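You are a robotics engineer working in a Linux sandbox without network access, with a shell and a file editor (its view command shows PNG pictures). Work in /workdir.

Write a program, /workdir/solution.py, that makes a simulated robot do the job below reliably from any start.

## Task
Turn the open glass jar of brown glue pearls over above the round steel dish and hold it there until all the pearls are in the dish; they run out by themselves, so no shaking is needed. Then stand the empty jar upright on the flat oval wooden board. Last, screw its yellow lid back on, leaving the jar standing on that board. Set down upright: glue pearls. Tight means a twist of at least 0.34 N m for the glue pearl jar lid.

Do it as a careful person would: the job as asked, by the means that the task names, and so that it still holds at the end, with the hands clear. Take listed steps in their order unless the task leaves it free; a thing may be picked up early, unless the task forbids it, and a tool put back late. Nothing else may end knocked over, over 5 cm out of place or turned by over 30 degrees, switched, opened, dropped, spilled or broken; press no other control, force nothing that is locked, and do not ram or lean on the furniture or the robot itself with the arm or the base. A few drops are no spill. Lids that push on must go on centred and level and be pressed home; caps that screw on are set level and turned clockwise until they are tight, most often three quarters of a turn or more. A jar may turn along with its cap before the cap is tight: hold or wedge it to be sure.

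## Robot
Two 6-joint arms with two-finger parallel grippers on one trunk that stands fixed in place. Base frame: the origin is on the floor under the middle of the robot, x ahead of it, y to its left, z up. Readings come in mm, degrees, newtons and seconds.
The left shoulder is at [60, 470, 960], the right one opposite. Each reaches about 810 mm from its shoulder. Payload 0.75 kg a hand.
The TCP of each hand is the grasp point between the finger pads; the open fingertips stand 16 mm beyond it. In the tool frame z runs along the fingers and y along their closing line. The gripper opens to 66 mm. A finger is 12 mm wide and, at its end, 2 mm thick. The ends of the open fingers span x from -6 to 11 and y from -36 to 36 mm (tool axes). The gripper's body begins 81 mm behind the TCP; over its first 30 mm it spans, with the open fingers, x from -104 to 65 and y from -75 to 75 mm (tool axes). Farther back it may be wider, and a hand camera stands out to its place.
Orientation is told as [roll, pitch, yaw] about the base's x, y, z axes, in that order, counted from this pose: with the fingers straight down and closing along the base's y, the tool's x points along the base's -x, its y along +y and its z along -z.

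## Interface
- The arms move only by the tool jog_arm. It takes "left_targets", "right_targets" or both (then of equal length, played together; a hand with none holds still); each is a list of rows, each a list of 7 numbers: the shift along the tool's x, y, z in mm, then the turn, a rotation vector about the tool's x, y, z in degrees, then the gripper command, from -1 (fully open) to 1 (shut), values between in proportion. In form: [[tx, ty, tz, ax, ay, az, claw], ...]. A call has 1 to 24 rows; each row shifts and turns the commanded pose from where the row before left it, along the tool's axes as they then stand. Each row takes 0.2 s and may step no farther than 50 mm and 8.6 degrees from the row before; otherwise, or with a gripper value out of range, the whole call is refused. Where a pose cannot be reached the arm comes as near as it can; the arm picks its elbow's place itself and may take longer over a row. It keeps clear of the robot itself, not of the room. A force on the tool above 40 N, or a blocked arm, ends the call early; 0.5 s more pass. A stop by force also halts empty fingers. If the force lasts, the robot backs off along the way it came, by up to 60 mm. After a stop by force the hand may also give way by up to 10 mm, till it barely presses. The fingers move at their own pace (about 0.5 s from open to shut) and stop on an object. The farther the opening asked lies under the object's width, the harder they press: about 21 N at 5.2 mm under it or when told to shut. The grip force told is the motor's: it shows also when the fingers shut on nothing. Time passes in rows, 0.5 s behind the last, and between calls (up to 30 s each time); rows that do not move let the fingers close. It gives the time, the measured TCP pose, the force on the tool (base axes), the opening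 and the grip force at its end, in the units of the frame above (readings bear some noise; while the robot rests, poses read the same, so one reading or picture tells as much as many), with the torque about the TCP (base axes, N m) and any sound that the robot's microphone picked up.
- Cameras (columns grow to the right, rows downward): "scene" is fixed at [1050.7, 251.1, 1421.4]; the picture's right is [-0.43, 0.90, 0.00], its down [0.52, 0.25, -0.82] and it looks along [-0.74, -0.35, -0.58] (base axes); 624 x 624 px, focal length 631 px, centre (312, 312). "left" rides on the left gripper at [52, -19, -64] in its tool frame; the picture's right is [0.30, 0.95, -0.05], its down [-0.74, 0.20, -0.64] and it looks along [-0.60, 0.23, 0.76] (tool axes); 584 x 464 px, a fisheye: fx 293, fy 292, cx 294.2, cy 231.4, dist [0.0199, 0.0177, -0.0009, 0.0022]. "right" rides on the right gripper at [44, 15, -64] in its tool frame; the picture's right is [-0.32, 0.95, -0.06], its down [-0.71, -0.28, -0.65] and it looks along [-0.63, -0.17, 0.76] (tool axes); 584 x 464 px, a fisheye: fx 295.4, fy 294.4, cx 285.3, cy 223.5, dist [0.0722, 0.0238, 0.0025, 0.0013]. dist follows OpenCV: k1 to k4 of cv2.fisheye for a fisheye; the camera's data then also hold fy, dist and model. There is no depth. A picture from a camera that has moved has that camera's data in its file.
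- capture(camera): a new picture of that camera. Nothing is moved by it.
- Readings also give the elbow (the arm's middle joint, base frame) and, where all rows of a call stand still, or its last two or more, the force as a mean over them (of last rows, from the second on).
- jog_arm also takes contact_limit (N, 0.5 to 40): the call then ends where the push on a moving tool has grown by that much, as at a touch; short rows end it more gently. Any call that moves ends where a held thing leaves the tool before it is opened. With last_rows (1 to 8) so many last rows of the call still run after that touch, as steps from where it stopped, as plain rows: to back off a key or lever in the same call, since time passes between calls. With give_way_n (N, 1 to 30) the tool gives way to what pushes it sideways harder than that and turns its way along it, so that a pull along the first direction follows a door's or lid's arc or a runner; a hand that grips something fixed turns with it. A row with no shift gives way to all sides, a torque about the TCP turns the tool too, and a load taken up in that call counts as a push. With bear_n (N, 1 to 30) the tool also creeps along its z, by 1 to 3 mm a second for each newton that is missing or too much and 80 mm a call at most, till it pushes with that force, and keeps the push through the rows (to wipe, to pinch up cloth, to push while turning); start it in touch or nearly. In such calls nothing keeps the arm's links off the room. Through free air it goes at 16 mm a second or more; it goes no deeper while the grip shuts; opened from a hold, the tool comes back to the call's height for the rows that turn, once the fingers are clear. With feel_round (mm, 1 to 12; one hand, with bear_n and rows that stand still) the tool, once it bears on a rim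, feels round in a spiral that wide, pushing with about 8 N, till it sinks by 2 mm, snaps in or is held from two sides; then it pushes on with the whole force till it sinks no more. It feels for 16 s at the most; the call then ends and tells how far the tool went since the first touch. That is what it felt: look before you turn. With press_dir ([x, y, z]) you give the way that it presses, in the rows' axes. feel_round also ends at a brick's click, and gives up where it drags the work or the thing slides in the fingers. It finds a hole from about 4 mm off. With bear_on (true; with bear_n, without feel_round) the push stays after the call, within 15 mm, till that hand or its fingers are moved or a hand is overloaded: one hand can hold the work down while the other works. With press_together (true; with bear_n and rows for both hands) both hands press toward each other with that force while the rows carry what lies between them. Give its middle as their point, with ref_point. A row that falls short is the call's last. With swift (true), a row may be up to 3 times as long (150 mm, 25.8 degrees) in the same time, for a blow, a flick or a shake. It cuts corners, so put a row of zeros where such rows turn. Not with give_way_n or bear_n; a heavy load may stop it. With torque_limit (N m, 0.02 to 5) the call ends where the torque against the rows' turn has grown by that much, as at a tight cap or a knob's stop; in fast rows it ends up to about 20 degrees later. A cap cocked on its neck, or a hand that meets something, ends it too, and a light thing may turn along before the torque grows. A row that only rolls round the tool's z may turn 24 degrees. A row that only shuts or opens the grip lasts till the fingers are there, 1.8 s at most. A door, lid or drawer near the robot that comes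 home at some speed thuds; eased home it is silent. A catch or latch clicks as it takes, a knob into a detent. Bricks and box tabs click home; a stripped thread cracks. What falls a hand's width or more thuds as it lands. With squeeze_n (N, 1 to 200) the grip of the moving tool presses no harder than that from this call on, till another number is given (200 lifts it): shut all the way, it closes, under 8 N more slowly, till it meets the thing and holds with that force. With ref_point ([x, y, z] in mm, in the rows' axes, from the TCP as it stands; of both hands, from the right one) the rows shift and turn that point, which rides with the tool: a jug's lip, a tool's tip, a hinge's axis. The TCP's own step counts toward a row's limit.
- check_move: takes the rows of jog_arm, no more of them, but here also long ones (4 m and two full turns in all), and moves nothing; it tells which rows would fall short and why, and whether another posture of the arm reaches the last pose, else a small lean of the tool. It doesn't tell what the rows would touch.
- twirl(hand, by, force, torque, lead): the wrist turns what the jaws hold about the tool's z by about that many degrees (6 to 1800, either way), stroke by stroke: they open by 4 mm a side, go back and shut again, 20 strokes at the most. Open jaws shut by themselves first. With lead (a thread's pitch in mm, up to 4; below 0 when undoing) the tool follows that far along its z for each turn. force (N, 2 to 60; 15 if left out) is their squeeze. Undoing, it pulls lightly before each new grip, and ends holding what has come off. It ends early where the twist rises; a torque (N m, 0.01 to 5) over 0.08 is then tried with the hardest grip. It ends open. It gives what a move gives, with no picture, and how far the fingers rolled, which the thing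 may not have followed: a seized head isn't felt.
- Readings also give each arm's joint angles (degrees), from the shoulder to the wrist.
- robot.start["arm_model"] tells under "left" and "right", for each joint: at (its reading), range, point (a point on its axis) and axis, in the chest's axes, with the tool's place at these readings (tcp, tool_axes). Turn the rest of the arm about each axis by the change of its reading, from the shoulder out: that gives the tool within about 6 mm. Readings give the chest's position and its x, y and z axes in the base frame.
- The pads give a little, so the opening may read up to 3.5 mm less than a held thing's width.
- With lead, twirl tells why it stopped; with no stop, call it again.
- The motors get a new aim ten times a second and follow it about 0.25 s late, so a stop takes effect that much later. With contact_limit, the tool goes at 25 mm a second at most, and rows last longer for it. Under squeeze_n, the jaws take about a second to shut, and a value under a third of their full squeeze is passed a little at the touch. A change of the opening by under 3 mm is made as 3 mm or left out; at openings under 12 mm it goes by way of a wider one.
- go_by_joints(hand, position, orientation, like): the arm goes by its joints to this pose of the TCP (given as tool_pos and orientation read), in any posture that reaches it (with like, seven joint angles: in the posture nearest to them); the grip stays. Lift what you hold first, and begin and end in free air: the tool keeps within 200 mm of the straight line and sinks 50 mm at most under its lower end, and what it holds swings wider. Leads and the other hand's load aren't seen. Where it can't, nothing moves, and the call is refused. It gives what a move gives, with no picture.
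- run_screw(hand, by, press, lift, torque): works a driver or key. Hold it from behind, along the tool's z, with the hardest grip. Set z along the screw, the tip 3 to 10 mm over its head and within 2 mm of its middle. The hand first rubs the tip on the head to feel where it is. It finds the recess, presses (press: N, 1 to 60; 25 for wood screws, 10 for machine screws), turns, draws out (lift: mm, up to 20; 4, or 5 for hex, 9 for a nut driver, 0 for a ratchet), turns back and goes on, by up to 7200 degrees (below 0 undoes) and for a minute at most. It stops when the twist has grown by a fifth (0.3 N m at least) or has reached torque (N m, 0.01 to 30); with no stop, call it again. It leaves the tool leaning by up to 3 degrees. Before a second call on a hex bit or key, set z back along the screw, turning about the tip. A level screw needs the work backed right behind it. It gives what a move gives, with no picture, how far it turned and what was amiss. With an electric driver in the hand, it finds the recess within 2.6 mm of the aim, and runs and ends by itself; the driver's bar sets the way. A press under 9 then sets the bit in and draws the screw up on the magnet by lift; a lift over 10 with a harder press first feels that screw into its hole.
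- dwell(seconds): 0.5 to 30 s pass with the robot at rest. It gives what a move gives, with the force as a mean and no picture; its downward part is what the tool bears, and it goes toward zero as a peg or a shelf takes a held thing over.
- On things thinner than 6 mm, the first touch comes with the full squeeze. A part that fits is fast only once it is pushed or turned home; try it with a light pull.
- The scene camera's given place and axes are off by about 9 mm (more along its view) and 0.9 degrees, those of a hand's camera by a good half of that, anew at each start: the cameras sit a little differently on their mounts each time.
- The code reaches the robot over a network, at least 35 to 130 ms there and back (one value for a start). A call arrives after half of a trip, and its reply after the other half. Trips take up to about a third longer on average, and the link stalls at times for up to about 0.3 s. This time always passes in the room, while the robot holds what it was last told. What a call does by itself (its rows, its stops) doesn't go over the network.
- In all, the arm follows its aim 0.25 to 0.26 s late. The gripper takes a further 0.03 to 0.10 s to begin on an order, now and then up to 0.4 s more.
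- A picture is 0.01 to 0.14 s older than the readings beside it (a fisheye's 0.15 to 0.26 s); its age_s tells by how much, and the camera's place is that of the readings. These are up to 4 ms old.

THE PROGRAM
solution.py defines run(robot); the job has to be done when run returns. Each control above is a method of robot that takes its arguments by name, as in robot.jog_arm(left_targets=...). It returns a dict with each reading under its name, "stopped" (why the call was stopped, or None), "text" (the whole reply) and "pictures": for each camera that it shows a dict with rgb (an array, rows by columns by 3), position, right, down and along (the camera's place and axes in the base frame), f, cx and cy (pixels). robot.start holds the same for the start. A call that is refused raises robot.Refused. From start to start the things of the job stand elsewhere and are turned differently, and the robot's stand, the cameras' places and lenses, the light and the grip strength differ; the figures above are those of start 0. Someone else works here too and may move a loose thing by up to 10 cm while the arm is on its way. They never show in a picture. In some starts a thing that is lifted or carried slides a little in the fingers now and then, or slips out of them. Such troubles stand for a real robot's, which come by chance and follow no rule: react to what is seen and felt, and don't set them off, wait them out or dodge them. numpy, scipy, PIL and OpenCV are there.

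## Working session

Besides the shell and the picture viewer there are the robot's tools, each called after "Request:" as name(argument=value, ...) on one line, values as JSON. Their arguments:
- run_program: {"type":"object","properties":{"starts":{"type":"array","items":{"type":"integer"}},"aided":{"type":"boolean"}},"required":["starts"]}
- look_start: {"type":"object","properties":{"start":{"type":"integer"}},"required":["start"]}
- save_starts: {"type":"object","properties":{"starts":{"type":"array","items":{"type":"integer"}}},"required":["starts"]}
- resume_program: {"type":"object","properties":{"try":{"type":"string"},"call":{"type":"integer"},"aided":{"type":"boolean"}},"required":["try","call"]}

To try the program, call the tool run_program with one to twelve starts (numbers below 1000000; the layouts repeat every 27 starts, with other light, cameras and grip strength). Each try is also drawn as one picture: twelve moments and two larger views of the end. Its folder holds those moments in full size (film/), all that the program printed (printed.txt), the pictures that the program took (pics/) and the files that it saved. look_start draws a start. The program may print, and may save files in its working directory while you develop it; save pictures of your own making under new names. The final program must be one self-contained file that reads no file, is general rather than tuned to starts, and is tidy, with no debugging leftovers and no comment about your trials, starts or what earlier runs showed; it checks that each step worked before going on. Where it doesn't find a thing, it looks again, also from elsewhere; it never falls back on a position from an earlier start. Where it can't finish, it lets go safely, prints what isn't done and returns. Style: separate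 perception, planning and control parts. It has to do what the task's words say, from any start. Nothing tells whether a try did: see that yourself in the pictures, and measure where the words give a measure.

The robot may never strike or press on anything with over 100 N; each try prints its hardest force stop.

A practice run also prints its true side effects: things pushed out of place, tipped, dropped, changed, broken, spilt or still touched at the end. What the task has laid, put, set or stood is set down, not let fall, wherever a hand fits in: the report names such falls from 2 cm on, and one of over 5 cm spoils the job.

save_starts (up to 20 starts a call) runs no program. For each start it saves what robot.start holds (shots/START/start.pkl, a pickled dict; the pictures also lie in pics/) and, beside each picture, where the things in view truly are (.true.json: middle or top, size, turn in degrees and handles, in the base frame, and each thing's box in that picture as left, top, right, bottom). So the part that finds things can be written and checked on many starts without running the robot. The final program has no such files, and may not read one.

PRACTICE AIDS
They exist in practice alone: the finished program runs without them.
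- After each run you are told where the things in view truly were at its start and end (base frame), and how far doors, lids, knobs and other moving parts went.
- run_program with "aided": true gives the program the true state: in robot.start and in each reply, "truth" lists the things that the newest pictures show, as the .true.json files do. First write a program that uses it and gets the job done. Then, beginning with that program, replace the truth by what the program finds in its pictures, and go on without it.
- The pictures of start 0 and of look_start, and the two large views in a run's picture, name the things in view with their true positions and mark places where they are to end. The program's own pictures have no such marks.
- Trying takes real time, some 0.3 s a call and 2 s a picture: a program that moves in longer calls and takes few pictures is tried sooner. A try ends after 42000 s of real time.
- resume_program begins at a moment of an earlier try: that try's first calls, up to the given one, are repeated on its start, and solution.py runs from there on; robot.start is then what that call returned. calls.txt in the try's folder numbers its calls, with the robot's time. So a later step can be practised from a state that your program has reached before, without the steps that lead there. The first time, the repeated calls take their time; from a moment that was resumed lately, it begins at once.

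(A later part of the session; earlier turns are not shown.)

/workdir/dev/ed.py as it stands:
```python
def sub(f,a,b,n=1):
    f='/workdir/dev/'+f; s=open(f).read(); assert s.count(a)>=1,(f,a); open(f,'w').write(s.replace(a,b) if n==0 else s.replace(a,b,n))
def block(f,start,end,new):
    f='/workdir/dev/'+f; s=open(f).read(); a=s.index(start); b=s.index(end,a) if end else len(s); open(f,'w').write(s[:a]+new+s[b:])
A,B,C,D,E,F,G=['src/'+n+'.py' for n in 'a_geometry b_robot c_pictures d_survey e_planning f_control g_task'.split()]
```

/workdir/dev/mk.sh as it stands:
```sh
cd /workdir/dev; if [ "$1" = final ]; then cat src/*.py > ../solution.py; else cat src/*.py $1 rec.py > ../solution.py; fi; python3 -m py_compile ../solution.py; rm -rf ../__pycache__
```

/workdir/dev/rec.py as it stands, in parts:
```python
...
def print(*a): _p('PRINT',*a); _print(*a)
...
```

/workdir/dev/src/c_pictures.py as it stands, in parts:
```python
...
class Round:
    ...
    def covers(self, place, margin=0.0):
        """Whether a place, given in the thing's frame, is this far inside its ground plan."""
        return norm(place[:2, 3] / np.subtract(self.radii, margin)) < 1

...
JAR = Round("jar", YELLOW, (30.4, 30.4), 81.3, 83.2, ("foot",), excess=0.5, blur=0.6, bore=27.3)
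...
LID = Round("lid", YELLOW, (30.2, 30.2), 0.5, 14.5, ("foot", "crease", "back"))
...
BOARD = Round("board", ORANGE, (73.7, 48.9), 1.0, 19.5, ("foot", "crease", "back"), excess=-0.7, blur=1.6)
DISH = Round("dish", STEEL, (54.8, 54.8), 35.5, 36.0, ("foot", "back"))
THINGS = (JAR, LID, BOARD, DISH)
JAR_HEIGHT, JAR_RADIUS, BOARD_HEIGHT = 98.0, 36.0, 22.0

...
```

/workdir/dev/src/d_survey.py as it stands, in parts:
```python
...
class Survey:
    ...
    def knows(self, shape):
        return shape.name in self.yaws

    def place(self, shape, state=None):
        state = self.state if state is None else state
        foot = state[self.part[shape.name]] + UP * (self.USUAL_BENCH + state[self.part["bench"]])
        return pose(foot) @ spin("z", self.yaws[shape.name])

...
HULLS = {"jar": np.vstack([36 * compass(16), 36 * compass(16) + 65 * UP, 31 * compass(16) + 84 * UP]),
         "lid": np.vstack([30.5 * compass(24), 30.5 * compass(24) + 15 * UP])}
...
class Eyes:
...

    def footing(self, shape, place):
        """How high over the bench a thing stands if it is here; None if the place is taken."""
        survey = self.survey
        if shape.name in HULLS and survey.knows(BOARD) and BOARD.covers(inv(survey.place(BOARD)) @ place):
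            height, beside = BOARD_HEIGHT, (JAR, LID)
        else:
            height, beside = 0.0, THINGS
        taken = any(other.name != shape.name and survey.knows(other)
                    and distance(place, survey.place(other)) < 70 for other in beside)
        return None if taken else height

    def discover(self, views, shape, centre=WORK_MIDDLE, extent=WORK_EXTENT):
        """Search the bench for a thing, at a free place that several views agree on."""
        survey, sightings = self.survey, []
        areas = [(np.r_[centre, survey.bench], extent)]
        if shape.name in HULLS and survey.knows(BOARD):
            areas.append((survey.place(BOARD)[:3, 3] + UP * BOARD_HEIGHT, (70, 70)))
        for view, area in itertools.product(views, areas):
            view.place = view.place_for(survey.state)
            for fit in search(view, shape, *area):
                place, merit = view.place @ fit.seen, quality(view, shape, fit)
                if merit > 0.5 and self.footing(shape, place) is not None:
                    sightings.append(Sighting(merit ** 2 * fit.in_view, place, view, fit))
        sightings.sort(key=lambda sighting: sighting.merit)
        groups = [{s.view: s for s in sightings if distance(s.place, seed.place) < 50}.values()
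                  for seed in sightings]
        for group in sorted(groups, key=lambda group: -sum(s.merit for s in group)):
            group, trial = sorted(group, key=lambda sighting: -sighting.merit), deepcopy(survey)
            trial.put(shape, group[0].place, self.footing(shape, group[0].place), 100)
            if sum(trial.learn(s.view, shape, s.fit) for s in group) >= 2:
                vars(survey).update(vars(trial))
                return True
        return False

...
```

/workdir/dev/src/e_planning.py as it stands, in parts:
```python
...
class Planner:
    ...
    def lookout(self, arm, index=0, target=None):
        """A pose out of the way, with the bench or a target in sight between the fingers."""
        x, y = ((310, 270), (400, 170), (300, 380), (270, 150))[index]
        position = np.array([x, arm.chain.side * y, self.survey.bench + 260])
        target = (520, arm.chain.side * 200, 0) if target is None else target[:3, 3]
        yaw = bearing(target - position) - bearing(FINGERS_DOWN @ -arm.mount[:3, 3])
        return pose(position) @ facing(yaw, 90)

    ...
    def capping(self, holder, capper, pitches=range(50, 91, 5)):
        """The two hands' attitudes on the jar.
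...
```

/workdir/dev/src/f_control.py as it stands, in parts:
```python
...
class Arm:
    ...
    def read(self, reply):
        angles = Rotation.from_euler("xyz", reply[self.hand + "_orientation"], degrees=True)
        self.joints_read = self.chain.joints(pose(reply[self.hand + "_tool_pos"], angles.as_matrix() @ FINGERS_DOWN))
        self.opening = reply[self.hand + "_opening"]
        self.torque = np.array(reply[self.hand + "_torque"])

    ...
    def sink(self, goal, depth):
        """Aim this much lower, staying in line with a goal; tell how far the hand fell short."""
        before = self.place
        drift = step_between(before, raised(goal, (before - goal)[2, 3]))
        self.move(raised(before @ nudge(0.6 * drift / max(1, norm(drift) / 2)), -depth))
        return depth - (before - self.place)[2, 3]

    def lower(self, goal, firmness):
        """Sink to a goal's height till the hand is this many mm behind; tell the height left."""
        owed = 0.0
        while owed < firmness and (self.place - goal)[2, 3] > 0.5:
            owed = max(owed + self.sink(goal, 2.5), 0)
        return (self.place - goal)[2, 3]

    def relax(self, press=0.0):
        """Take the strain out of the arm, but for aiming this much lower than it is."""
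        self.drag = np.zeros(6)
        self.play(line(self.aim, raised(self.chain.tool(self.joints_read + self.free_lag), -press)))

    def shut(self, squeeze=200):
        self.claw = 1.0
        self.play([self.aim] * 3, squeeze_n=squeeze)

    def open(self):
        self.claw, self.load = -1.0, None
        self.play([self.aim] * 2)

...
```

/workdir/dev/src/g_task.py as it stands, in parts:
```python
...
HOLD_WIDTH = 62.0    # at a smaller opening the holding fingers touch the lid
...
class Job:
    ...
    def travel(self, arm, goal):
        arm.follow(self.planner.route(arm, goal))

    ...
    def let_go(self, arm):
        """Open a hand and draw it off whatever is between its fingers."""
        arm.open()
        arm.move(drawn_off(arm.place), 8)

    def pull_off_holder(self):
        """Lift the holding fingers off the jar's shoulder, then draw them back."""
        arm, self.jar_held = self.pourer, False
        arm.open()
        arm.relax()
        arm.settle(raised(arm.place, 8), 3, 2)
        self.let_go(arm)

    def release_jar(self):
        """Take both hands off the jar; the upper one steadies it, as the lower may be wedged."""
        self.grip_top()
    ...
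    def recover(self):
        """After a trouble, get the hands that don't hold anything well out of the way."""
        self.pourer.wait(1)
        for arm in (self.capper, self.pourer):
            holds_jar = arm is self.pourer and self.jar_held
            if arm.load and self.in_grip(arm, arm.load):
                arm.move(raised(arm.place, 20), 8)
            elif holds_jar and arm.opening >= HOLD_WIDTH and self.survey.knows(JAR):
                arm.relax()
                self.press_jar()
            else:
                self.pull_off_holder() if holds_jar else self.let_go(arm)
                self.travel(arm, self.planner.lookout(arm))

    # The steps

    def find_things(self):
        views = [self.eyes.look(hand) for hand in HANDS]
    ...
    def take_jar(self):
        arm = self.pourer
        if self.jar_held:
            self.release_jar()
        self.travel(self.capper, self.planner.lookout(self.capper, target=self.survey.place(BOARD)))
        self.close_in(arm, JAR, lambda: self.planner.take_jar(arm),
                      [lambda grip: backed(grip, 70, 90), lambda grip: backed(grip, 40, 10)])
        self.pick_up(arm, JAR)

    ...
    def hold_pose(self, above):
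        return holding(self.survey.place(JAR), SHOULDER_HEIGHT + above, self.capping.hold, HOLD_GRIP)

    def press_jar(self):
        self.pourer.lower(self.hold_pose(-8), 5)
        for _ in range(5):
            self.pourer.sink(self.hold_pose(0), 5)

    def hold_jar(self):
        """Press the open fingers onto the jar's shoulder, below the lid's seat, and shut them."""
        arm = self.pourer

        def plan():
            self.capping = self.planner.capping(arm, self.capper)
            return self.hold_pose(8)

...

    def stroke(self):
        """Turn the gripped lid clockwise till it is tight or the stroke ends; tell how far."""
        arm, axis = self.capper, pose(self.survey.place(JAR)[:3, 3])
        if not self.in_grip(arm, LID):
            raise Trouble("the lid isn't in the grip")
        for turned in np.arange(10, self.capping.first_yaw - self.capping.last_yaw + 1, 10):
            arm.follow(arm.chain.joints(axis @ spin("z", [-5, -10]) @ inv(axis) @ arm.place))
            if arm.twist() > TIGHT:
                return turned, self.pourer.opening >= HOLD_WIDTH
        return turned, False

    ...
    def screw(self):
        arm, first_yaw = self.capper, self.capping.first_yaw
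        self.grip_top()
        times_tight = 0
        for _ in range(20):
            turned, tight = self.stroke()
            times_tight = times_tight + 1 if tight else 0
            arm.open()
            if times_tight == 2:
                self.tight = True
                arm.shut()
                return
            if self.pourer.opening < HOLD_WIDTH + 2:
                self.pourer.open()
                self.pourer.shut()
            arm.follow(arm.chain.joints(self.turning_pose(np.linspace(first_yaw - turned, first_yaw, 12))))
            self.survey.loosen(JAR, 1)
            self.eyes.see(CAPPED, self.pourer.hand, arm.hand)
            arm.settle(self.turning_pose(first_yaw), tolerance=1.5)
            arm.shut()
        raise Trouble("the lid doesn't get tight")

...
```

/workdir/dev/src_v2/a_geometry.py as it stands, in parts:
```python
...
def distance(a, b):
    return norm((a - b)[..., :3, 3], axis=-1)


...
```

```bash
cd /workdir && python3 dev/sm.py 031 032 | cut -c1-420; sed -n 1,110p runs/032_start22/dbg.txt | cut -c1-220
```

```text
031_0 |F |TJ 0/22 |P <row 9 (right hand): LEFT[22]> |recover |F |TJ -0/22 |P 1/23 6/22 5/28 |SJ 6/29 |H p50/40 |TL -1/50 |SL -2/46 ? .......|S |C mem 291 cpu 27 tw 31 [0.44, 0.56, 0.64, 0.6]
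031_2 |F |TJ -1/21 |P -1/22 |SJ -1/24 |H p90/70 |TL -3/90 |SL -2/87 .....|S |C mem 285 cpu 23 tw 28 [0.28, 0.5, 0.75, 0.94]
031_3 |F |TJ -2/22 |P -2/22 -0/27 |SJ -1/27 |H p70/40 |TL -2/69 |SL 4/66 7/65 <The lid has slid[113]> |put_back 12/63 |TL -2/69 |SL -2/69 ........|S |C mem 287 cpu 26 tw 29 [0.27, 0.45, 1.38, 1.12]
031_6 |F |TJ -0/22 |P -0/22 -1/26 |SJ -1/22 |H p90/70 |TL -2/90 |SL -2/88 ........|S |C mem 301 cpu 23 tw 28 [0.35, 0.59, 0.77, 1.87]
031_7 |F |TJ 1/22 |P 1/23 |SJ 1/23 |H p70/40 |TL -1/69 |SL -1/69 ........|S |C mem 307 cpu 23 tw 29 [0.3, 0.51, 0.92, 1.23]
031_9 |F |TJ -1/22 |P -1/22 |SJ -1/22 |H p90/70 |TL -3/88 |SL -3/88 ......|S |C mem 291 cpu 21 tw 28 [0.3, 0.51, 0.74, 0.94]
031_10 |F |TJ 0/18 |P -1/18 -0/26 5/27 |SJ 6/30 |H p65/40 |TL -1/64 |SL -1/65 .......|S |C mem 291 cpu 23 tw 29 [0.24, 0.34, 1.18, 1.55]
031_12 |F |TJ 0/22 |P 0/21 |SJ 1/23 |H p65/40 |TL -1/65 |SL -1/65 ........|S |C mem 291 cpu 24 tw 29 [0.25, 0.36, 0.77, 1.14]
031_13 |F |TJ -2/22 |P -2/22 |SJ -1/24 |H p65/40 |TL -2/64 |SL 2/60 ? ......|S |C mem 291 cpu 23 tw 30 [0.39, 0.29, 0.71, 0.92]
031_14 |F |TJ <the jar isn't seen where it was[13]> |recover |F |TJ <the jar isn't seen where it was[38]> |recover |F |TJ <the jar isn't seen where it was[63]> |recover |F |TJ <the jar isn't seen where it was[88]> |recover |F |TJ <the jar isn't seen where it was[113]> |recover |F |TJ <the jar isn't seen where it was[138]> |recover |F |TJ <the jar isn't seen where it was[163]> |recover |F |TJ <the jar isn't seen where
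031_15 |F |TJ -1/22 |P -0/23 |SJ -1/22 |H p90/70 |TL -2/89 |SL -2/88 ......|S |C mem 291 cpu 24 tw 28 [0.21, 0.46, 0.71, 0.78]
031_16 |F |TJ 1/22 |P 2/23 |SJ 2/24 |H p90/70 |TL -1/88 |SL -1/88 ............-2/81 .......|S |C mem 309 cpu 25 tw 28 [0.28, 0.51, 0.77, 1.22]
032_14 |F |TJ 0/23 <row 6 (right hand): LEFT[18]> |recover |F |TJ 0/22 |P 0/23 |SJ 2/26 1/28 |H p80/40 |TL -1/79 |SL -3/79 ......|S |C mem 294 cpu 43 tw 28 [0.27, 0.5, 0.64, 1.0]
032_17 |F |TJ -0/22 |P -0/22 |SJ 0/24 |H p90/70 |TL -1/90 |SL -1/90 ......|S |C mem 297 cpu 32 tw 27 [0.08, 0.27, 0.6, 0.66]
032_18 |F |TJ -0/22 |P 0/23 |SJ -1/24 |H p90/70 |TL -2/90 |SL -1/89 .................|S |C mem 297 cpu 36 tw 28 [0.2, 0.43, 0.71, 0.8]
032_19 |F |TJ -1/22 |P -1/22 |SJ -1/24 |H p80/40 |TL -2/80 |SL -2/80 ..........|S |C mem 284 cpu 39 tw 29 [0.48, 0.56, 1.0, 1.11]
032_20 |F |TJ -1/22 |P -2/22 |SJ -1/23 |H p70/40 |TL -2/69 |SL -2/69 ......|S |C mem 300 cpu 33 tw 29 [0.29, 0.47, 1.21, 1.15]
032_21 |F |TJ -0/22 <row 6 (left hand): LEFT[20]> |recover |F |TJ -1/22 |P -1/22 |SJ -1/23 |H p60/40 |TL -1/60 |SL -2/60 ...................|S |C mem 302 cpu 45 tw 30 [0.27, 0.58, 0.89, 0.93]
032_22 |F |TJ 0/24 <row 6 (right hand): LEFT[20]> |recover |F |TJ -0/22 |P <row 18 (right hand): LEFT[54]> |recover |F <not found: jar[84]> |recover |F <not found: jar[113]> |recover |F <not found: jar[142]> |recover |F <not found: jar[171]> |recover |F <not found: jar[200]> |recover |F <not found: jar[229]> |recover |recover <Not done: pearls in the dish, jar on the board, lid screwed [243]> mem 270 cpu 145 tw 0 []
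032_23 |F |TJ -1/23 |P -2/23 |SJ -2/26 |H p65/40 |TL -2/63 |SL -2/63 ........|S |C mem 297 cpu 41 tw 46 [0.74, 0.95, 1.01, 0.91]
032_24 |F |TJ -1/22 |P -1/22 |SJ -1/23 |H p60/40 |TL -1/60 |SL -1/60 ........|S |C mem 294 cpu 34 tw 29 [0.16, 0.24, 0.69, 0.85]
032_25 |F |TJ -1/21 |P -1/22 |SJ -1/23 |H p90/70 |TL -0/90 |SL -1/89 .......|S |C mem 292 cpu 33 tw 28 [0.27, 0.5, 0.69, 1.24]
032_26 |F |TJ 1/22 |P 1/22 |SJ 1/23 |H p90/70 |TL -2/89 |SL -2/89 .........|S |C mem 283 cpu 34 tw 28 [0.28, 0.48, 0.69, 1.09]
032_27 |F |TJ -1/23 |P -1/23 |SJ -1/24 |H p50/40 |TL -1/50 |SL -2/50 ........|S |C mem 291 cpu 34 tw 30 [0.13, 0.55, 0.82, 0.9]
[0] ===== find_things
[7]   l#0 jar ok v1.00 s1.00 q1.00 top [331.5  14.3 808.2] n [0.6 1.7] -> [333.1  21.4 802.6] err [-0.9 -0.6 -5.4]
[7]   r#1 jar ok v1.00 s1.00 q1.00 top [333.2  31.9 808.5] n [-0.   0.3] -> [334.7  25.6 804.1] err [ 0.7  3.6 -3.9]
[7]   s#2 jar ok v1.00 s0.97 q0.76 top [334.6  24.8 800.9] n [-1.2 -1.1] -> [334.4  24.8 803.3] err [ 0.4  2.8 -4.7]
[7]   l#3 jar ok v0.34 s0.80 q0.67 top [334.    3.4 800.6] n [4.8 0.7] -> [335.8  24.4 804.8] err [ 1.8  2.4 -3.2]
[7] discover jar True 0 jar[334, 22, 857]y-48t0
[7]   r#1 lid ok v1.00 s0.97 q0.97 top [428.4 289.1 812.3] n [ 0.7 -0.8] -> [431.  291.2 804.8] err [ 7.  -1.8 -3.2]
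[7]   s#2 lid ok v0.95 s0.99 q0.89 top [434.  280.2 815.1] n [-0.2  1. ] -> [427.  288.9 804.5] err [ 3.  -4.1 -3.5]
[7]   l#3 lid ok v0.87 s0.91 q0.82 top [422.2 295.8 812.3] n [-0.  -0.2] -> [423.2 292.1 806.2] err [-0.8 -0.9 -1.8]
[7] discover lid True 0 lid[424, 293, 815]y-29t0
[7]   s#2 board ok v1.00 s0.95 q0.95 top [382.1 177.4 806.5] n [ 1.5 -0.1] -> [382.2 177.4 806.1] err [-0.8  0.4 -1.9]
[7]   r#1 board ok v1.00 s0.91 q0.91 top [384.1 180.1 800.7] n [-0.6 -3.7] -> [381.8 176.3 804.8] err [-1.2 -0.7 -3.2]
[7]   l#3 board ok v0.94 s0.91 q0.91 top [380.5 178.1 806.7] n [0.  1.2] -> [380.7 176.6 804.8] err [-2.3 -0.4 -3.2]
[7]   l#0 board ok v1.00 s0.87 q0.87 top [380.5 176.8 812.3] n [4.1 0.4] -> [381.7 176.6 805.6] err [-1.3 -0.4 -2.4]
[7] discover board True 0 board[383, 177, 819]y22t0
[7]   s#2 dish ok v1.00 s1.00 q1.00 top [ 333.4 -140.8  805.1] n [-0.2  0.4] -> [ 333.7 -141.   805.7] err [-3.3 -1.  -2.3]
[7]   r#1 dish ok v1.00 s1.00 q1.00 top [ 334.1 -140.1  803.3] n [1.2 3.2] -> [ 334.3 -140.2  805.7] err [-2.7 -0.2 -2.3]
[7]   r#4 dish ok v0.75 s1.00 q1.00 top [ 336.  -141.7  800.7] n [ 0.2 -0.3] -> [ 334.8 -142.5  803.9] err [-2.2 -2.5 -4.1]
[7]   l#0 dish ok v0.42 s1.00 q1.00 top [ 332.8 -143.6  803. ] n [0.6 1. ] -> [ 335.2 -142.5  804. ] err [-1.8 -2.5 -4. ]
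[7] discover dish True 0 dish[337, -140, 826]y-52t0
[7] ===== take_jar
[11]   r#5 jar ok v1.00 s0.97 q0.97 top [333.   21.4 804.4] n [1.6 0.5] -> [334.5  21.4 804.8] err [ 0.5 -0.6 -3.2]
[12] settle r t32 2.22 [357.1 -17.9 909. ] F [3 0 5] w [66.1, 66.1] jar[334, 22, 857]y-48t0 lid[424, 293, 815]y-29t0
[13]   r#6 jar ok v1.00 s1.00 q1.00 top [333.5  20.9 805. ] n [-1.4  0.4] -> [333.5  21.  805.3] err [-0.5 -1.  -2.7]
[16] settle r t36 0.98 [336.8  14.8 897. ] F [ 0  2 -8] w [66.1, 66.1] jar[334, 22, 857]y-48t0 lid[424, 293, 815]y-29t0
[17]   r#7 jar ok v1.00 s0.93 q0.93 top [333.6  20.8 805.7] n [-0.6  0.3] -> [333.4  20.9 805.5] err [-0.6 -1.1 -2.5]
[18] shut r t37  [337.5  14.9 897.7] F [ 9  9 -3] w [66.1, 53.5] jar[334, 22, 857]y-48t0 lid[424, 293, 815]y-29t0
[19]   r#8 load jar ok w53.5 slid0.2 [ 4.  -0.7  6.3] pitch 23.5 roll -0.7 tilt 0.7 jar[334, 22, 857]y-48t0
[20] STOP stopped in row 6 (right hand): the held thing left the tool; the commanded pose is now the measured one {}
[20] PRINT Trouble: stopped in row 6 (right hand): the held thing left the tool; the commanded pose is now the measured one
[20] ===== recover
[22] open l t43  [ 308.5  270.5 1065.3] F [ 2 -1  2] w [66.1, 0.0] jar[334, 21, 857]y-45t0 lid[424, 293, 815]y-29t0
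[25] open r t49  [338.9  15.2 944.4] F [-4 -4 -1] w [66.1, 66.1] jar[334, 21, 857]y-45t0 lid[424, 293, 815]y-29t0
[27] ===== find_things
[34]   s#11 jar ok v1.00 s0.93 q0.75 top [337.8  15.5 812.6] n [-2.4 -0.1] -> [332.9  20.3 805.5] err [-1.1 -0.7 -2.5]
[34]   l#12 jar ok v0.34 s0.93 q0.77 top [334.1  13.  795.1] n [ 7.4 -5.1] -> [333.7  19.9 805.8] err [-0.3 -1.1 -2.2]
[34] discover jar True 0 jar[334, 21, 857]y-45t0
[34] ===== take_jar
[38]   r#14 jar ok v1.00 s0.96 q0.96 top [333.4  20.5 805.8] n [1.6 0.5] -> [334.1  20.  806.1] err [ 0.1 -1.  -1.9]
[39] settle r t74 2.29 [355.9 -19.3 909.2] F [ 2 -1  5] w [66.1, 66.1] jar[334, 21, 857]y-45t0 lid[424, 293, 815]y-29t0
[40]   r#15 jar ok v1.00 s0.99 q0.99 top [333.2  20.1 805.5] n [-1.   0.2] -> [333.6  20.  806.2] err [-0.4 -1.  -1.8]
[47] settle r t81 0.96 [337.6  14.8 899.3] F [-2 -3  4] w [66.1, 66.1] jar[334, 21, 857]y-45t0 lid[424, 293, 815]y-29t0
[48]   r#16 jar ok v1.00 s0.93 q0.93 top [333.6  20.  806.3] n [-0.7  0.4] -> [333.6  19.9 806.3] err [-0.4 -1.1 -1.7]
[49] shut r t83  [337.1  14.9 899.1] F [2 1 4] w [66.1, 53.2] jar[334, 22, 857]y-45t0 lid[424, 293, 815]y-29t0
[50]   r#17 load jar ok w53.2 slid-0.1 [ 3.9 -0.1  5.4] pitch 22.1 roll 0.0 tilt 0.7 jar[334, 22, 857]y-45t0
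[52]   r#18 load jar ok w53.2 slid0.4 [ 3.6 -0.2  5.7] pitch 22.7 roll 0.3 tilt 1.1 jar[334, 21, 894]y-45t1
[52] ===== pour
[53]   s#19 dish ok v0.62 s0.96 q0.96 top [ 329.  -140.2  796.5] n [0.9 1.2] -> [ 335.  -142.8  806.2] err [-2.  -2.8 -1.8]
[54] STOP stopped in row 18 (right hand): the held thing left the tool; the commanded pose is now the measured one {}
[54] PRINT Trouble: stopped in row 18 (right hand): the held thing left the tool; the commanded pose is now the measured one
[54] ===== recover
[56] open l t94  [ 310.4  270.7 1070.2] F [ 1 -1  1] w [66.1, 0.0] jar[333, -161, 861]y-67t0 lid[424, 293, 815]y-29t0
[59] open r t99  [ 334.2 -150.1  975.2] F [1 1 1] w [66.1, 65.8] jar[333, -161, 861]y-67t0 lid[424, 293, 815]y-29t0
[62] ===== find_things
[69] discover jar False 0 jar[333, -161, 861]y-67t0
[74] discover jar False 0 jar[333, -161, 861]y-67t0
[79]   l#29 jar REJ v1.00 s0.58 q0.50 top [ 559.3 -217.1  798.8] n [-11.8  18.2] -> [ 576.5 -243.6  806.3] err [243.5 -82.6  -5.7]
[79] discover jar False 0 jar[333, -161, 861]y-67t0
[84] discover jar False 0 jar[333, -161, 861]y-67t0
[84] PRINT Trouble: not found: jar
[84] ===== recover
[86] open l t160  [ 270.   146.3 1060.2] F [-7 13 -7] w [66.1, 65.8] jar[333, -161, 861]y-67t0 lid[424, 293, 815]y-29t0
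[89] open r t165  [ 269.  -145.8 1061.7] F [ -7 -12  -8] w [66.1, 65.8] jar[333, -161, 861]y-67t0 lid[424, 293, 815]y-29t0
[91] ===== find_things
[98] discover jar False 0 jar[333, -161, 861]y-67t0
[103]   l#37 jar REJ v0.64 s0.67 q0.56 top [550.  217.9 794.7] n [11.3 -0.3] -> [533.6 218.3 806.3] err [200.6 379.3  -5.7]
[103] discover jar False 0 jar[333, -161, 861]y-67t0
[108]   l#37 jar REJ v0.64 s0.67 q0.56 top [550.  217.8 794.7] n [11.3 -0.3] -> [533.6 218.3 806.3] err [200.6 379.3  -5.7]
[108] discover jar False 0 jar[333, -161, 861]y-67t0
[113]   l#37 jar REJ v0.64 s0.67 q0.56 top [550.  217.8 794.8] n [11.3 -0.3] -> [533.6 218.3 806.3] err [200.6 379.3  -5.7]
[113] discover jar False 0 jar[333, -161, 861]y-67t0
[113] PRINT Trouble: not found: jar
[113] ===== recover
[115] open l t222  [ 270.7  146.6 1062.1] F [-7 12 -7] w [66.1, 65.8] jar[333, -161, 861]y-67t0 lid[424, 293, 815]y-29t0
[118] open r t227  [ 270.9 -149.  1061.7] F [ -7 -13  -6] w [66.1, 65.8] jar[333, -161, 861]y-67t0 lid[424, 293, 815]y-29t0
[120] ===== find_things
[127] discover jar False 0 jar[333, -161, 861]y-67t0
[132] discover jar False 0 jar[333, -161, 861]y-67t0
[137] discover jar False 0 jar[333, -161, 861]y-67t0
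[142] discover jar False 0 jar[333, -161, 861]y-67t0
[142] PRINT Trouble: not found: jar
[142] ===== recover
[144] open l t283  [ 272.1  146.4 1059.8] F [-7 12 -7] w [66.1, 65.8] jar[333, -161, 861]y-67t0 lid[424, 293, 815]y-29t0
[147] open r t288  [ 269.  -148.1 1065.1] F [ -7 -11  -8] w [66.1, 65.8] jar[333, -161, 861]y-67t0 lid[424, 293, 815]y-29t0
[149] ===== find_things
[156] discover jar False 0 jar[333, -161, 861]y-67t0
[161] discover jar False 0 jar[333, -161, 861]y-67t0
[166] discover jar False 0 jar[333, -161, 861]y-67t0
[171] discover jar False 0 jar[333, -161, 861]y-67t0
[171] PRINT Trouble: not found: jar
[171] ===== recover
[173] open l t344  [ 271.6  146.7 1060. ] F [-7 12 -7] w [66.1, 65.8] jar[333, -161, 861]y-67t0 lid[424, 293, 815]y-29t0
[176] open r t350  [ 270.2 -149.7 1062.1] F [-4 -7 -4] w [66.1, 65.8] jar[333, -161, 861]y-67t0 lid[424, 293, 815]y-29t0
[178] ===== find_things
[185] discover jar False 0 jar[333, -161, 861]y-67t0
[190] discover jar False 0 jar[333, -161, 861]y-67t0
[195] discover jar False 0 jar[333, -161, 861]y-67t0
[200] discover jar False 0 jar[333, -161, 861]y-67t0
[200] PRINT Trouble: not found: jar
[200] ===== recover
[202] open l t406  [ 272.7  146.6 1061.6] F [-8 12 -7] w [66.1, 65.8] jar[333, -161, 861]y-67t0 lid[424, 293, 815]y-29t0
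[205] open r t411  [ 268.2 -147.6 1063. ] F [ -6 -12  -6] w [66.1, 65.8] jar[333, -161, 861]y-67t0 lid[424, 293, 815]y-29t0
[207] ===== find_things
[214]   l#93 jar REJ v0.62 s0.78 q0.65 top [550.1 218.2 795.3] n [11.7 -0.6] -> [533.1 219.  806.3] err [200.1 380.   -5.7]
[214] discover jar False 0 jar[333, -161, 861]y-67t0
[219]   l#93 jar REJ v0.62 s0.78 q0.65 top [550.1 218.2 795.3] n [11.7 -0.6] -> [533.1 219.  806.3] err [200.1 380.   -5.7]
[219] discover jar False 0 jar[333, -161, 861]y-67t0
[224]   l#93 jar REJ v0.62 s0.78 q0.65 top [550.1 218.2 795.3] n [11.7 -0.6] -> [533.1 219.  806.3] err [200.1 380.   -5.7]
[224] discover jar False 0 jar[333, -161, 861]y-67t0
[229]   l#93 jar REJ v0.62 s0.78 q0.65 top [550.1 218.2 795.3] n [11.7 -0.6] -> [533.1 219.  806.3] err [200.1 380.   -5.7]
```

```bash
cd /workdir && cat dev/jl.py; cat dev/tw.py; for s in 14 17 18 19 20 21 23 24 25 26 27; do echo == $s; awk '/===== hold_jar/{f=1} f&&/lower|shut/{print; n++} n==2{exit}' runs/032_start$s/dbg.txt | cut -c1-120; done
```

```text
from lib import *
# joint log: run hand from to
np.set_printoptions(precision=2,suppress=True,linewidth=220)
def jlog(run,h):
    L=pickle.load(open(f'/workdir/runs/{run.replace("_","_start")}/log.pkl','rb')); ch=Chain(h); aim=toolT(L[0][2],h); out=[]
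    for i,(n,k,o) in enumerate(L):
        if h+'_tool_pos' not in o: continue
        rows=k.get(h+'_targets',[])
        for r in rows: aim=aim@nudge(np.array(r[:6]))
        T=toolT(o,h)
        if o.get('stopped') and rows: aim=T
        out.append((i,len(rows),ch.joints(aim),ch.joints(T),aim,T,o))
    return out
if __name__=='__main__':
    h=sys.argv[2]
    for i,n,qc,q,aim,T,o in jlog(sys.argv[1],h):
        if int(sys.argv[3])<=i<=int(sys.argv[4]): print(i,n,'q',q,'lag',qc-q,'pos',T[:3,3].round(1),'d',(aim-T)[:3,3].round(1),'F',np.round(o[h+'_force']).astype(int))
import sys,re
for d in sys.argv[1:]:
    rows=[];o='';r0=None;tot=0;pitch=''
    for l in open(f'/workdir/runs/{d.replace("_","_start")}/dbg.txt'):
        if 'capping pitch' in l: pitch=l.split(']')[1].strip()
        y=re.search(r'jar\[\d+, \S+, (\d+)\]y(\S+?)t\d+ lid\[\d+, \S+, (\d+)\]y(\S+?)t',l)
        m=re.match(r'\[(\d+)\] twist (.) t\d+ (\S+) .* w \[(\S+), (\S+)\]',l)
        if y:
            r=int(y[2])-int(y[4])
            if r0 is not None and (m or rows or o): tot+=(r-r0+180)%360-180
            r0=r
        if m: o+=f" {m[3]}@{tot}/{m[5] if m[2]=='l' else m[4]}"
        elif ' open ' in l and o: rows.append(o+f' |{tot}|'); o=''
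    print(d,pitch,len(rows),'strokes',' '.join(' '.join(rows).split()[-11:]))
== 14
[105] lower r t176 17.86 [442.   80.8 904.3] F [-13 -11   7] w [66.0, 66.0] jar[441, 89, 864]y-177t0 lid[422, 228, 801]y
[111] shut r t182  [442.9  82.8 890. ] F [-9 -8 10] w [66.0, 65.2] jar[442, 90, 864]y-176t0 lid[422, 228, 801]y-17t0
== 17
[70] lower r t115 3.91 [315.4 127.9 891.1] F [-6 -7 10] w [66.1, 65.7] jar[310, 130, 862]y-94t0 lid[414, 222, 799]y46t0
[76] shut r t121  [315.9 129.1 890.5] F [ 3 10 15] w [66.1, 65.7] jar[310, 131, 862]y-95t0 lid[414, 222, 799]y46t0
== 18
[70] lower r t120 12.07 [376.9  80.7 899.2] F [ -8 -11   7] w [66.0, 66.0] jar[377, 88, 863]y-102t0 lid[426, 228, 799]y-
[76] shut r t125  [376.6  80.8 890.4] F [ 8 12  7] w [66.0, 65.7] jar[377, 88, 863]y-103t0 lid[426, 228, 799]y-59t0
== 19
[78] lower r t133 7.55 [442.8  78.9 895.7] F [-13 -11   9] w [65.9, 65.9] jar[443, 82, 865]y-132t0 lid[496, 216, 801]y20
[84] shut r t139  [442.9  79.5 893.5] F [11 14 10] w [65.9, 65.5] jar[444, 82, 865]y-132t0 lid[496, 216, 801]y20t0
== 20
[90] lower r t135 3.72 [403.7  23.8 901.7] F [-10 -10   9] w [65.9, 65.9] jar[404, 30, 874]y-82t0 lid[431, 156, 810]y-14
[96] shut r t140  [404.7  24.6 900.7] F [-6 -2 20] w [65.9, 65.7] jar[405, 31, 874]y-82t0 lid[431, 156, 810]y-14t0
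== 21
[101] lower l t165 6.13 [ 549.3 -104.6  904.2] F [-10  11   8] w [66.0, 66.0] jar[553, -102, 873]y112t0 lid[555, -289, 8
[107] shut l t170  [ 549.3 -104.5  903.6] F [ 6 -4 11] w [65.5, 66.0] jar[553, -102, 873]y112t0 lid[555, -289, 810]y-174
== 23
[73] lower r t121 18.43 [497.2  88.3 915.8] F [-13 -11   6] w [66.0, 65.8] jar[496, 88, 872]y-9t0 lid[441, 229, 809]y-38
[79] shut r t126  [497.6  88.2 901.6] F [-2 -3  6] w [66.0, 64.5] jar[497, 89, 872]y-9t0 lid[441, 229, 809]y-38t0
== 24
[75] lower r t125 6.23 [493.3  37.7 893.9] F [-2 -1  6] w [65.9, 65.9] jar[493, 45, 864]y-43t0 lid[471, 182, 800]y-28t0
[81] shut r t131  [494.6  38.4 892.7] F [ 5  3 13] w [65.9, 65.5] jar[494, 45, 864]y-43t0 lid[471, 182, 800]y-28t0
== 25
[75] lower r t122 5.06 [405.1 124.9 898.1] F [ 0 -2  7] w [66.1, 65.9] jar[404, 129, 870]y81t0 lid[463, 240, 807]y-44t0
[81] shut r t128  [405.6 125.5 897.1] F [-2 -3 16] w [66.1, 65.5] jar[404, 129, 870]y81t0 lid[463, 240, 807]y-44t0
== 26
[73] lower r t120 5.32 [348.   64.6 901.8] F [-9 -9 11] w [66.1, 66.1] jar[351, 69, 871]y-31t0 lid[460, 181, 807]y46t0
[79] shut r t126  [348.3  64.8 901.2] F [-3 -6 19] w [66.1, 65.5] jar[351, 69, 871]y-31t0 lid[460, 181, 807]y46t0
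== 27
[89] lower r t137 4.81 [570.2  42.  905.4] F [-3  0  6] w [66.0, 66.0] jar[565, 49, 875]y-43t0 lid[525, 217, 811]y-51t0
[95] shut r t143  [570.5  42.2 904.5] F [-2  0 15] w [66.0, 65.6] jar[565, 49, 875]y-43t0 lid[525, 217, 811]y-51t0
```

```bash
cd /workdir/dev && python3 jl.py 032_23 right 68 80 | cut -c1-200; echo; python3 jl.py 032_20 right 80 97| cut -c1-200;  echo; python3 jl.py 032_14 right 100 112| cut -c1-200
```

```text
68 1 q [  41.87   58.51   62.17  118.87   49.57 -133.05] lag [ 0.29 -0.67  0.81  1.35  0.86 -0.26] pos [487.9  92.6 909.5] d [-3.9  1.1  7. ] F [3 3 4]
69 1 q [  41.9    58.52   62.29  118.21   49.62 -132.45] lag [ 0.28 -3.08  0.99  1.49  0.65 -0.54] pos [486.1  92.7 907.3] d [-2.4  1.5 34.7] F [14 13 -9]
70 1 q [  41.9    58.47   62.76  118.64   49.36 -133.06] lag [ 0.25 -3.34  0.71  1.8   0.72 -0.62] pos [486.6  91.7 904.9] d [-1.1  1.8 40.6] F [ 18  15 -11]
71 1 q [  41.9    58.27   62.43  118.88   49.68 -132.77] lag [ 0.22 -3.41 -0.05  1.58  0.97 -0.55] pos [487.   92.5 910.8] d [-0.8  2.6 47. ] F [ 1  1 -8]
73 1 q [  41.88   58.24   62.28  119.13   50.02 -133.78] lag [ 0.09 -1.03  0.12  1.39  0.78 -0.29] pos [487.1  92.7 913.6] d [-0.2  0.8 16.2] F [-13 -11   6]
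74 1 q [  41.75   58.36   62.19  118.97   50.22 -133.59] lag [ 0.1  -0.79  0.61  1.45  0.54 -0.42] pos [487.7  91.9 912.9] d [-0.6 -0.1  9.3] F [-10  -8   6]
75 1 q [  41.75   58.54   62.61  119.     49.94 -133.77] lag [ 0.22 -0.63  0.75  1.57  0.41 -0.41] pos [487.4  91.  907.1] d [-1.5  0.5  6.4] F [3 1 5]
76 1 q [  41.8    59.2    62.38  119.66   49.93 -134.39] lag [ 0.3  -0.61 -0.13  1.18  0.94 -0.14] pos [488.2  91.2 902.1] d [-2.5  2.8 12.8] F [-14 -14   8]
77 1 q [  41.83   59.78   62.15  119.92   50.48 -134.76] lag [ 0.3  -0.51 -0.22  0.97  0.72 -0.01] pos [487.   91.6 898.6] d [-2.2  3.  11.3] F [-14 -14   7]
78 1 q [  41.84   60.16   61.51  119.81   50.66 -134.78] lag [ 0.26 -0.29  0.12  1.08  0.62 -0.18] pos [487.2  92.7 898.7] d [-2.2  1.9  6.3] F [-14 -14  10]
79 3 q [  41.82   60.19   61.42  119.9    50.76 -134.7 ] lag [ 0.29 -0.32  0.22  1.    0.52 -0.26] pos [487.5  92.7 899.4] d [-2.5  1.9  5.6] F [-2 -3  6]
80 0 q [  41.82   60.2    61.41  119.95   50.8  -134.74] lag [ 0.29 -0.33  0.22  0.94  0.49 -0.22] pos [487.5  92.7 899.5] d [-2.5  1.9  5.5] F [-2 -2  7]

80 1 q [  41.73   41.82   97.58  130.91   60.58 -151.24] lag [-0.02  0.6   0.12  0.58  0.52 -0.37] pos [413.   21.3 915.4] d [ 0.1 -0.9 -4.5] F [2 3 5]
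81 1 q [  41.58   41.83   98.13  131.64   60.8  -151.56] lag [-0.19 -0.29 -0.3   0.13  0.38 -0.24] pos [414.2  18.7 913.8] d [ 2.4 -0.2  6.1] F [ 6  7 -2]
82 1 q [  41.6    41.83   97.39  130.88   60.6  -151.2 ] lag [-0.09 -1.24 -0.78  0.15  0.12 -0.22] pos [414.6  21.  916.5] d [ 3.8  1.9 18.2] F [-4 -3 -6]
84 1 q [  41.53   41.96   97.32  131.16   60.78 -151.85] lag [-0.17  0.64  0.03  0.43  0.57 -0.24] pos [415.8  20.6 916.6] d [ 1.2 -1.5 -4.4] F [1 0 6]
85 1 q [  41.47   42.38   97.46  131.35   61.19 -152.  ] lag [-0.15  0.43  0.24  0.34  0.34 -0.11] pos [415.4  19.7 912.9] d [ 0.6 -1.9 -4.4] F [2 3 6]
86 1 q [  41.47   42.64   97.7   131.94   61.31 -152.31] lag [-0.14  0.45  0.01 -0.17  0.31  0.05] pos [415.9  18.7 910. ] d [-0.2 -1.  -4. ] F [2 3 5]
87 1 q [  41.44   42.95   97.54  131.41   61.57 -152.49] lag [-0.09  0.51 -0.82 -0.14  0.19  0.1 ] pos [414.6  19.  907.8] d [2.2 1.4 0. ] F [-10  -8   7]
88 1 q [  41.4    43.16   97.42  131.38   61.58 -152.44] lag [ 0.01  0.68 -0.85  0.37  0.25 -0.09] pos [415.   19.  906.4] d [ 2.5  1.8 -0.7] F [-10  -9   6]
89 1 q [  41.44   43.38   97.34  131.44   61.6  -152.56] lag [ 0.11  0.83 -0.87  0.54  0.36 -0.22] pos [414.9  19.3 904.7] d [ 1.9  2.4 -1.5] F [-9 -8  8]
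90 1 q [  41.46   43.57   97.19  131.61   61.83 -152.63] lag [ 0.15  1.03 -0.82  0.61  0.31 -0.43] pos [415.1  19.7 904.6] d [ 1.5  2.3 -4. ] F [-10 -10   9]
91 1 q [  41.61   43.84   97.2   132.57   62.3  -153.38] lag [ 0.04  1.42 -0.94 -0.11  0.07 -0.15] pos [415.5  20.1 904.6] d [ 1.   1.8 -9. ] F [-7 -8  9]
92 1 q [  41.61   44.     97.12  132.72   62.55 -153.56] lag [-0.21  1.74 -0.97 -0.89 -0.4   0.02] pos [415.6  20.2 904.4] d [  1.5   0.3 -14.8] F [-10  -9  14]
93 1 q [  41.58   44.24   96.79  132.6    62.63 -153.36] lag [-0.31  1.9  -0.71 -1.19 -0.93  0.05] pos [416.2  20.8 903.9] d [  1.4  -1.2 -20.1] F [-10  -9  16]
94 1 q [  41.57   44.28   96.8   132.62   62.69 -153.51] lag [-0.36  2.18 -0.07 -1.54 -1.21 -0.01] pos [416.2  20.7 903.7] d [ -1.   -3.6 -28. ] F [-5 -5 17]
95 1 q [  41.53   44.26   96.77  132.41   62.63 -153.34] lag [-0.37  2.5   0.33 -1.67 -1.41 -0.14] pos [416.2  20.6 903.6] d [ -2.6  -5.2 -34.3] F [-7 -3 21]
96 3 q [  41.52   44.25   96.79  132.39   62.63 -153.35] lag [-0.36  2.51  0.31 -1.65 -1.41 -0.13] pos [416.2  20.5 903.6] d [ -2.6  -5.1 -34.3] F [-6 -2 20]
97 0 q [  41.48   44.29   96.72  132.24   62.66 -153.27] lag [-0.33  2.48  0.37 -1.51 -1.45 -0.21] pos [416.2  20.5 903.5] d [ -2.6  -5.1 -34.2] F [-6 -3 20]

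100 1 q [  42.72   52.97   75.37  128.42   55.01 -142.02] lag [-0.09 -1.63  0.81  0.19  0.52 -0.59] pos [460.7  74.8 915.4] d [-0.9 -1.6 15.1] F [13 14 -7]
101 1 q [  43.16   53.02   76.    129.28   55.25 -143.01] lag [ 0.11 -1.89  0.82 -0.2  -0.07 -0.04] pos [456.5  76.2 912.8] d [-2.2 -0.  15.8] F [15 12 -8]
102 1 q [  43.03   52.86   76.26  128.71   54.5  -142.28] lag [-0.22 -1.99  0.56 -0.33  0.19  0.08] pos [457.5  74.9 909.8] d [ 0.7 -1.6 19.2] F [ 15  15 -11]
103 1 q [  42.96   52.58   76.26  128.78   54.85 -142.21] lag [-0.19 -1.82 -0.5   0.08  0.65 -0.47] pos [457.8  74.6 914.1] d [ 2.5  0.4 26.4] F [-2 -2 -6]
105 1 q [  42.92   52.64   76.07  128.97   55.48 -143.02] lag [-0.05  0.68 -0.57  0.13  0.26 -0.11] pos [457.7  74.7 916.8] d [ 1.1  0.5 -3.1] F [-13 -11   7]
106 1 q [  42.94   53.54   75.65  129.15   55.49 -143.14] lag [ 0.1   0.33 -0.33  0.12 -0.03 -0.03] pos [458.3  75.2 909.6] d [-0.1  1.2 -1.6] F [-13 -13   7]
107 1 q [  42.96   54.02   75.54  129.38   55.71 -143.18] lag [ 0.22  0.43 -0.35  0.18  0.09 -0.34] pos [458.1  75.2 905.7] d [-1.3  1.9 -2.1] F [-12 -13   6]
108 1 q [  43.11   54.37   75.54  130.07   55.74 -143.87] lag [ 0.15  0.69 -0.53 -0.27  0.17 -0.16] pos [457.9  75.8 903. ] d [-1.7  1.9 -4.5] F [-13 -13   8]
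109 1 q [  43.1    54.67   75.21  130.16   56.03 -143.9 ] lag [-0.02  1.01 -0.46 -0.62  0.06 -0.35] pos [458.2  76.2 902.7] d [-1.   0.3 -9.5] F [-12 -12   9]
110 1 q [  43.09   54.94   74.85  130.24   56.15 -144.02] lag [-0.18  1.19 -0.17 -0.97 -0.05 -0.45] pos [458.9  76.7 902.4] d [ -1.   -1.4 -14.4] F [-14 -13  12]
111 3 q [  43.09   54.94   74.84  130.24   56.15 -144.09] lag [-0.18  1.19 -0.17 -0.96 -0.05 -0.38] pos [458.9  76.7 902.4] d [ -1.   -1.4 -14.4] F [-9 -8 10]
112 0 q [  43.08   54.96   74.82  130.22   56.15 -144.1 ] lag [-0.17  1.18 -0.15 -0.95 -0.05 -0.37] pos [459.   76.7 902.4] d [ -1.1  -1.4 -14.4] F [-9 -8 11]
```

```bash
cd /workdir/dev && cat > t40.py <<'E'
import sys,re,glob,numpy as np
for pat in sys.argv[1:]:
  for d in sorted(glob.glob('/workdir/runs/'+pat+'*')):
    try: T=open(d+'/dbg.txt').read()
    except: continue
    tw=[float(x) for x in re.findall(r'\] twist . t\d+ (\S+)',T)]; p=re.findall(r'capping pitch (\d+)',T)
    if len(tw)>20: print(d[-11:],p[-1],'base %.2f (%.2f..%.2f)'%(np.median(tw[:20]),min(tw[:20]),max(tw[:20])),tw[20:])
E
python3 t40.py 030 031 032 | cut -c1-200; python3 tw.py 031_0 031_2 031_6 032_17 032_27 032_19
```

```text
/030_start1 75 base 0.04 (-0.02..0.09) [0.07, 0.12, 0.12, 0.08, 0.12, 0.29, 0.57, 0.92, 0.75]
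030_start11 75 base 0.03 (-0.03..0.13) [-0.06, 0.04, -0.1, -0.06, 0.13, 0.36, 0.52, 0.64, 0.86]
/030_start2 90 base 0.11 (0.07..0.18) [0.11, 0.09, 0.11, 0.06, 0.27, 0.5, 0.79, 1.02]
/030_start4 90 base 0.09 (0.01..0.13) [0.06, 0.1, 0.08, 0.11, 0.12, 0.19, 0.4, 0.63, 0.72]
/030_start5 90 base 0.12 (0.06..0.16) [0.09, 0.08, 0.09, 0.04, 0.3, 0.57, 0.74, 0.72]
/030_start8 60 base 0.05 (-0.04..0.16) [-0.01, -0.02, 0.04, -0.07, 0.1, 0.29, 0.45, 1.0, 1.09]
/031_start0 50 base 0.06 (-0.08..0.27) [0.1, 0.0, 0.12, 0.05, 0.04, 0.21, 0.4, 0.44, 0.56, 0.64, 0.6]
031_start10 65 base 0.05 (-0.22..0.20) [0.06, 0.09, 0.09, 0.15, 0.01, 0.24, 0.34, 1.18, 1.55]
031_start12 65 base 0.04 (-0.13..0.16) [0.02, 0.01, 0.01, 0.05, 0.07, 0.25, 0.36, 0.77, 1.14]
031_start13 65 base -0.11 (-0.17..0.07) [-0.04, -0.14, -0.16, -0.13, 0.12, 0.33, 0.39, 0.29, 0.71, 0.92]
031_start15 90 base 0.09 (0.07..0.15) [0.08, 0.14, 0.11, 0.06, 0.21, 0.46, 0.71, 0.78]
031_start16 90 base 0.11 (0.04..0.21) [0.09, 0.09, 0.09, 0.1, 0.28, 0.51, 0.77, 1.22]
/031_start2 90 base 0.11 (0.04..0.14) [0.09, 0.07, 0.07, 0.11, 0.28, 0.5, 0.75, 0.94]
/031_start3 70 base 0.01 (-0.10..0.19) [-0.09, -0.04, -0.06, 0.01, 0.12, 0.27, 0.45, 1.38, 1.12]
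/031_start6 90 base 0.09 (0.05..0.16) [0.11, 0.12, 0.14, 0.13, 0.35, 0.59, 0.77, 1.87]
/031_start7 70 base 0.08 (-0.00..0.23) [-0.06, -0.01, 0.01, 0.08, 0.15, 0.3, 0.51, 0.92, 1.23]
/031_start9 90 base 0.10 (0.03..0.15) [0.17, 0.11, 0.17, 0.09, 0.3, 0.51, 0.74, 0.94]
032_start14 80 base 0.02 (-0.04..0.15) [0.03, -0.03, -0.01, -0.01, 0.27, 0.5, 0.64, 1.0]
032_start17 90 base 0.12 (0.02..0.16) [0.13, 0.04, 0.12, 0.08, 0.27, 0.6, 0.66]
032_start18 90 base 0.10 (0.04..0.17) [0.12, 0.11, 0.15, 0.11, 0.2, 0.43, 0.71, 0.8]
032_start19 80 base 0.02 (-0.09..0.07) [0.01, 0.05, 0.03, -0.02, 0.24, 0.48, 0.56, 1.0, 1.11]
032_start20 70 base 0.06 (-0.18..0.13) [0.08, 0.03, -0.0, 0.02, 0.28, 0.29, 0.47, 1.21, 1.15]
032_start21 60 base 0.01 (-0.26..0.11) [-0.05, -0.07, 0.01, 0.03, -0.0, 0.25, 0.27, 0.58, 0.89, 0.93]
032_start23 65 base -0.01 (-0.23..0.08) [-0.03, -0.06, -0.07, -0.16, 0.07, 0.17, 0.28, 0.46, 1.2, 0.63, 0.88, 0.38, 0.61, 0.59, 1.02, 0.48, 0.56, 0.74, 0.97, 0.69, 0.28, 1.07, 0.74, 0.95, 1.01, 0.91]
032_start24 60 base 0.01 (-0.18..0.07) [0.04, 0.04, -0.08, 0.03, 0.09, 0.16, 0.24, 0.69, 0.85]
032_start25 90 base 0.08 (0.02..0.15) [0.06, 0.07, 0.11, 0.06, 0.27, 0.5, 0.69, 1.24]
032_start26 90 base 0.11 (0.05..0.15) [0.11, 0.12, 0.09, 0.04, 0.28, 0.48, 0.69, 1.09]
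032_start27 50 base 0.00 (-0.11..0.05) [0.09, 0.02, 0.05, 0.07, -0.11, -0.05, 0.13, 0.55, 0.82, 0.9]
031_0 capping pitch 50 stroke 40 9 strokes |237| 0.04@245/65.4 0.21@255/65.4 0.4@263/65.1 0.44@270/64.8 |269| 0.56@272/64.8 0.64@271/65.1 |271| 0.6@272/65.1 |272|
031_2 capping pitch 90 stroke 70 5 strokes 0.09@209/65.9 |209| 0.07@218/65.9 0.07@229/65.9 0.11@238/65.9 0.28@248/65.9 0.5@257/65.9 0.75@266/65.9 |266| 0.94@270/65.9 |270|
031_6 capping pitch 90 stroke 70 5 strokes 0.11@209/65.4 |210| 0.12@219/65.4 0.14@229/65.4 0.13@239/65.4 0.35@249/65.4 0.59@258/65.4 0.77@267/65.4 |267| 1.87@270/65.4 |270|
032_17 capping pitch 90 stroke 70 5 strokes 0.12@198/65.4 0.13@208/65.4 |208| 0.04@218/65.4 0.12@228/65.4 0.08@238/65.4 0.27@247/65.4 0.6@256/65.4 |256| 0.66@264/65.4 |263|
032_27 capping pitch 50 stroke 40 9 strokes 0.07@237/65.6 |237| -0.11@246/65.6 -0.05@256/65.6 0.13@266/65.6 0.55@271/65.3 |271| 0.82@271/65.3 |271| 0.9@271/65.3 |271|
032_19 capping pitch 80 stroke 40 8 strokes 0.05@220/65.5 0.03@230/65.5 -0.02@240/65.5 |240| 0.24@249/65.5 0.48@258/65.5 0.56@268/65.5 1.0@269/65.1 |269| 1.11@270/64.7 |270|
```

```bash
cd /workdir/dev && cp -r src src_v3 && python3 - <<'E'
from ed import *
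sub(C,"JAR_HEIGHT, JAR_RADIUS, BOARD_HEIGHT = 98.0, 36.0, 22.0","JAR_HEIGHT, JAR_RADIUS, BOARD_HEIGHT, DISH_FLOOR = 98.0, 36.0, 22.0, 3.0")
block(D,"    def footing(","    def discover(",'''    def lies_on(self, base, place):
        return self.survey.knows(base) and base.covers(inv(self.survey.place(base)) @ place)

    def footing(self, shape, place):
        """How high over the bench a thing stands if it is here; None if the place is taken."""
        if shape.name in HULLS and self.lies_on(BOARD, place):
            height, beside = BOARD_HEIGHT, (JAR, LID)
        elif shape is JAR and self.lies_on(DISH, place):
            height, beside = DISH_FLOOR, ()
        else:
            height, beside = 0.0, THINGS
        taken = any(other.name != shape.name and self.survey.knows(other)
                    and distance(place, self.survey.place(other)) < 70 for other in beside)
        return None if taken else height

''')
block(F,"    def lower(","    def relax(",'''    def lower(self, goal, firmness, stride=2.5):
        """Sink to a goal's height till the hand is this many mm behind; tell the height left."""
        owed = 0.0
        while owed < firmness and (self.place - goal)[2, 3] > 0.5:
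            owed = max(owed + self.sink(goal, stride), 0)
        return (self.place - goal)[2, 3]

''')
block(G,"    def press_jar(","        arm = self.pourer\n\n        def plan():\n            self.capping",'''    def press_jar(self):
        """Press the open fingers onto the jar's shoulder, below the lid's seat, and shut them."""
        arm = self.pourer
        arm.open()
        arm.relax()
        arm.lower(self.hold_pose(-15), 28, 4)
        arm.shut()

    def hold_jar(self):
''')
sub(G,'''        self.press_jar()
        arm.shut()
        if arm.opening < HOLD_WIDTH:''','''        self.press_jar()
        if arm.opening < HOLD_WIDTH:''')
sub(G,'''                arm.relax()
                self.press_jar()
            else:
                self.pull_off_holder() if holds_jar else self.let_go(arm)
                self.travel(arm, self.planner.lookout(arm))
''','''                self.press_jar()
            else:
                if holds_jar:
                    self.pull_off_holder()
                else:
                    self.let_go(arm)
                self.travel(arm, self.planner.lookout(arm))
''')
sub(G,'''                self.pourer.open()
                self.pourer.shut()
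''','''                self.press_jar()
''')
sub(G,"    def stroke(self):","    def stroke(self, step):")
sub(G,"np.arange(10, self.capping.first_yaw - self.capping.last_yaw + 1, 10)","np.arange(step, self.capping.first_yaw - self.capping.last_yaw + 1, step)")
sub(G,"[-5, -10])","[-step / 2, -step])")
sub(G,"self.stroke()","self.stroke(5 if times_tight else 10)")
E
cat x/resume.py; sed -n 50,60p ../runs/032_start22/calls.txt | cut -c1-150
```

```text
_init=Job.__init__
def _i(s,r): _init(s,r); s.emptied=r.start['t']>0
Job.__init__=_i
50 83.0 s capture
51 85.1 s jog_arm
52 85.2 s capture
53 85.6 s capture
54 90.8 s jog_arm
55 92.5 s dwell
56 93.5 s jog_arm
57 95.2 s jog_arm
58 97.4 s jog_arm
59 98.9 s jog_arm
60 101.1 s jog_arm
```

```bash
cd /workdir/dev && sh mk.sh x/resume.py
```

```text
(no output)
```

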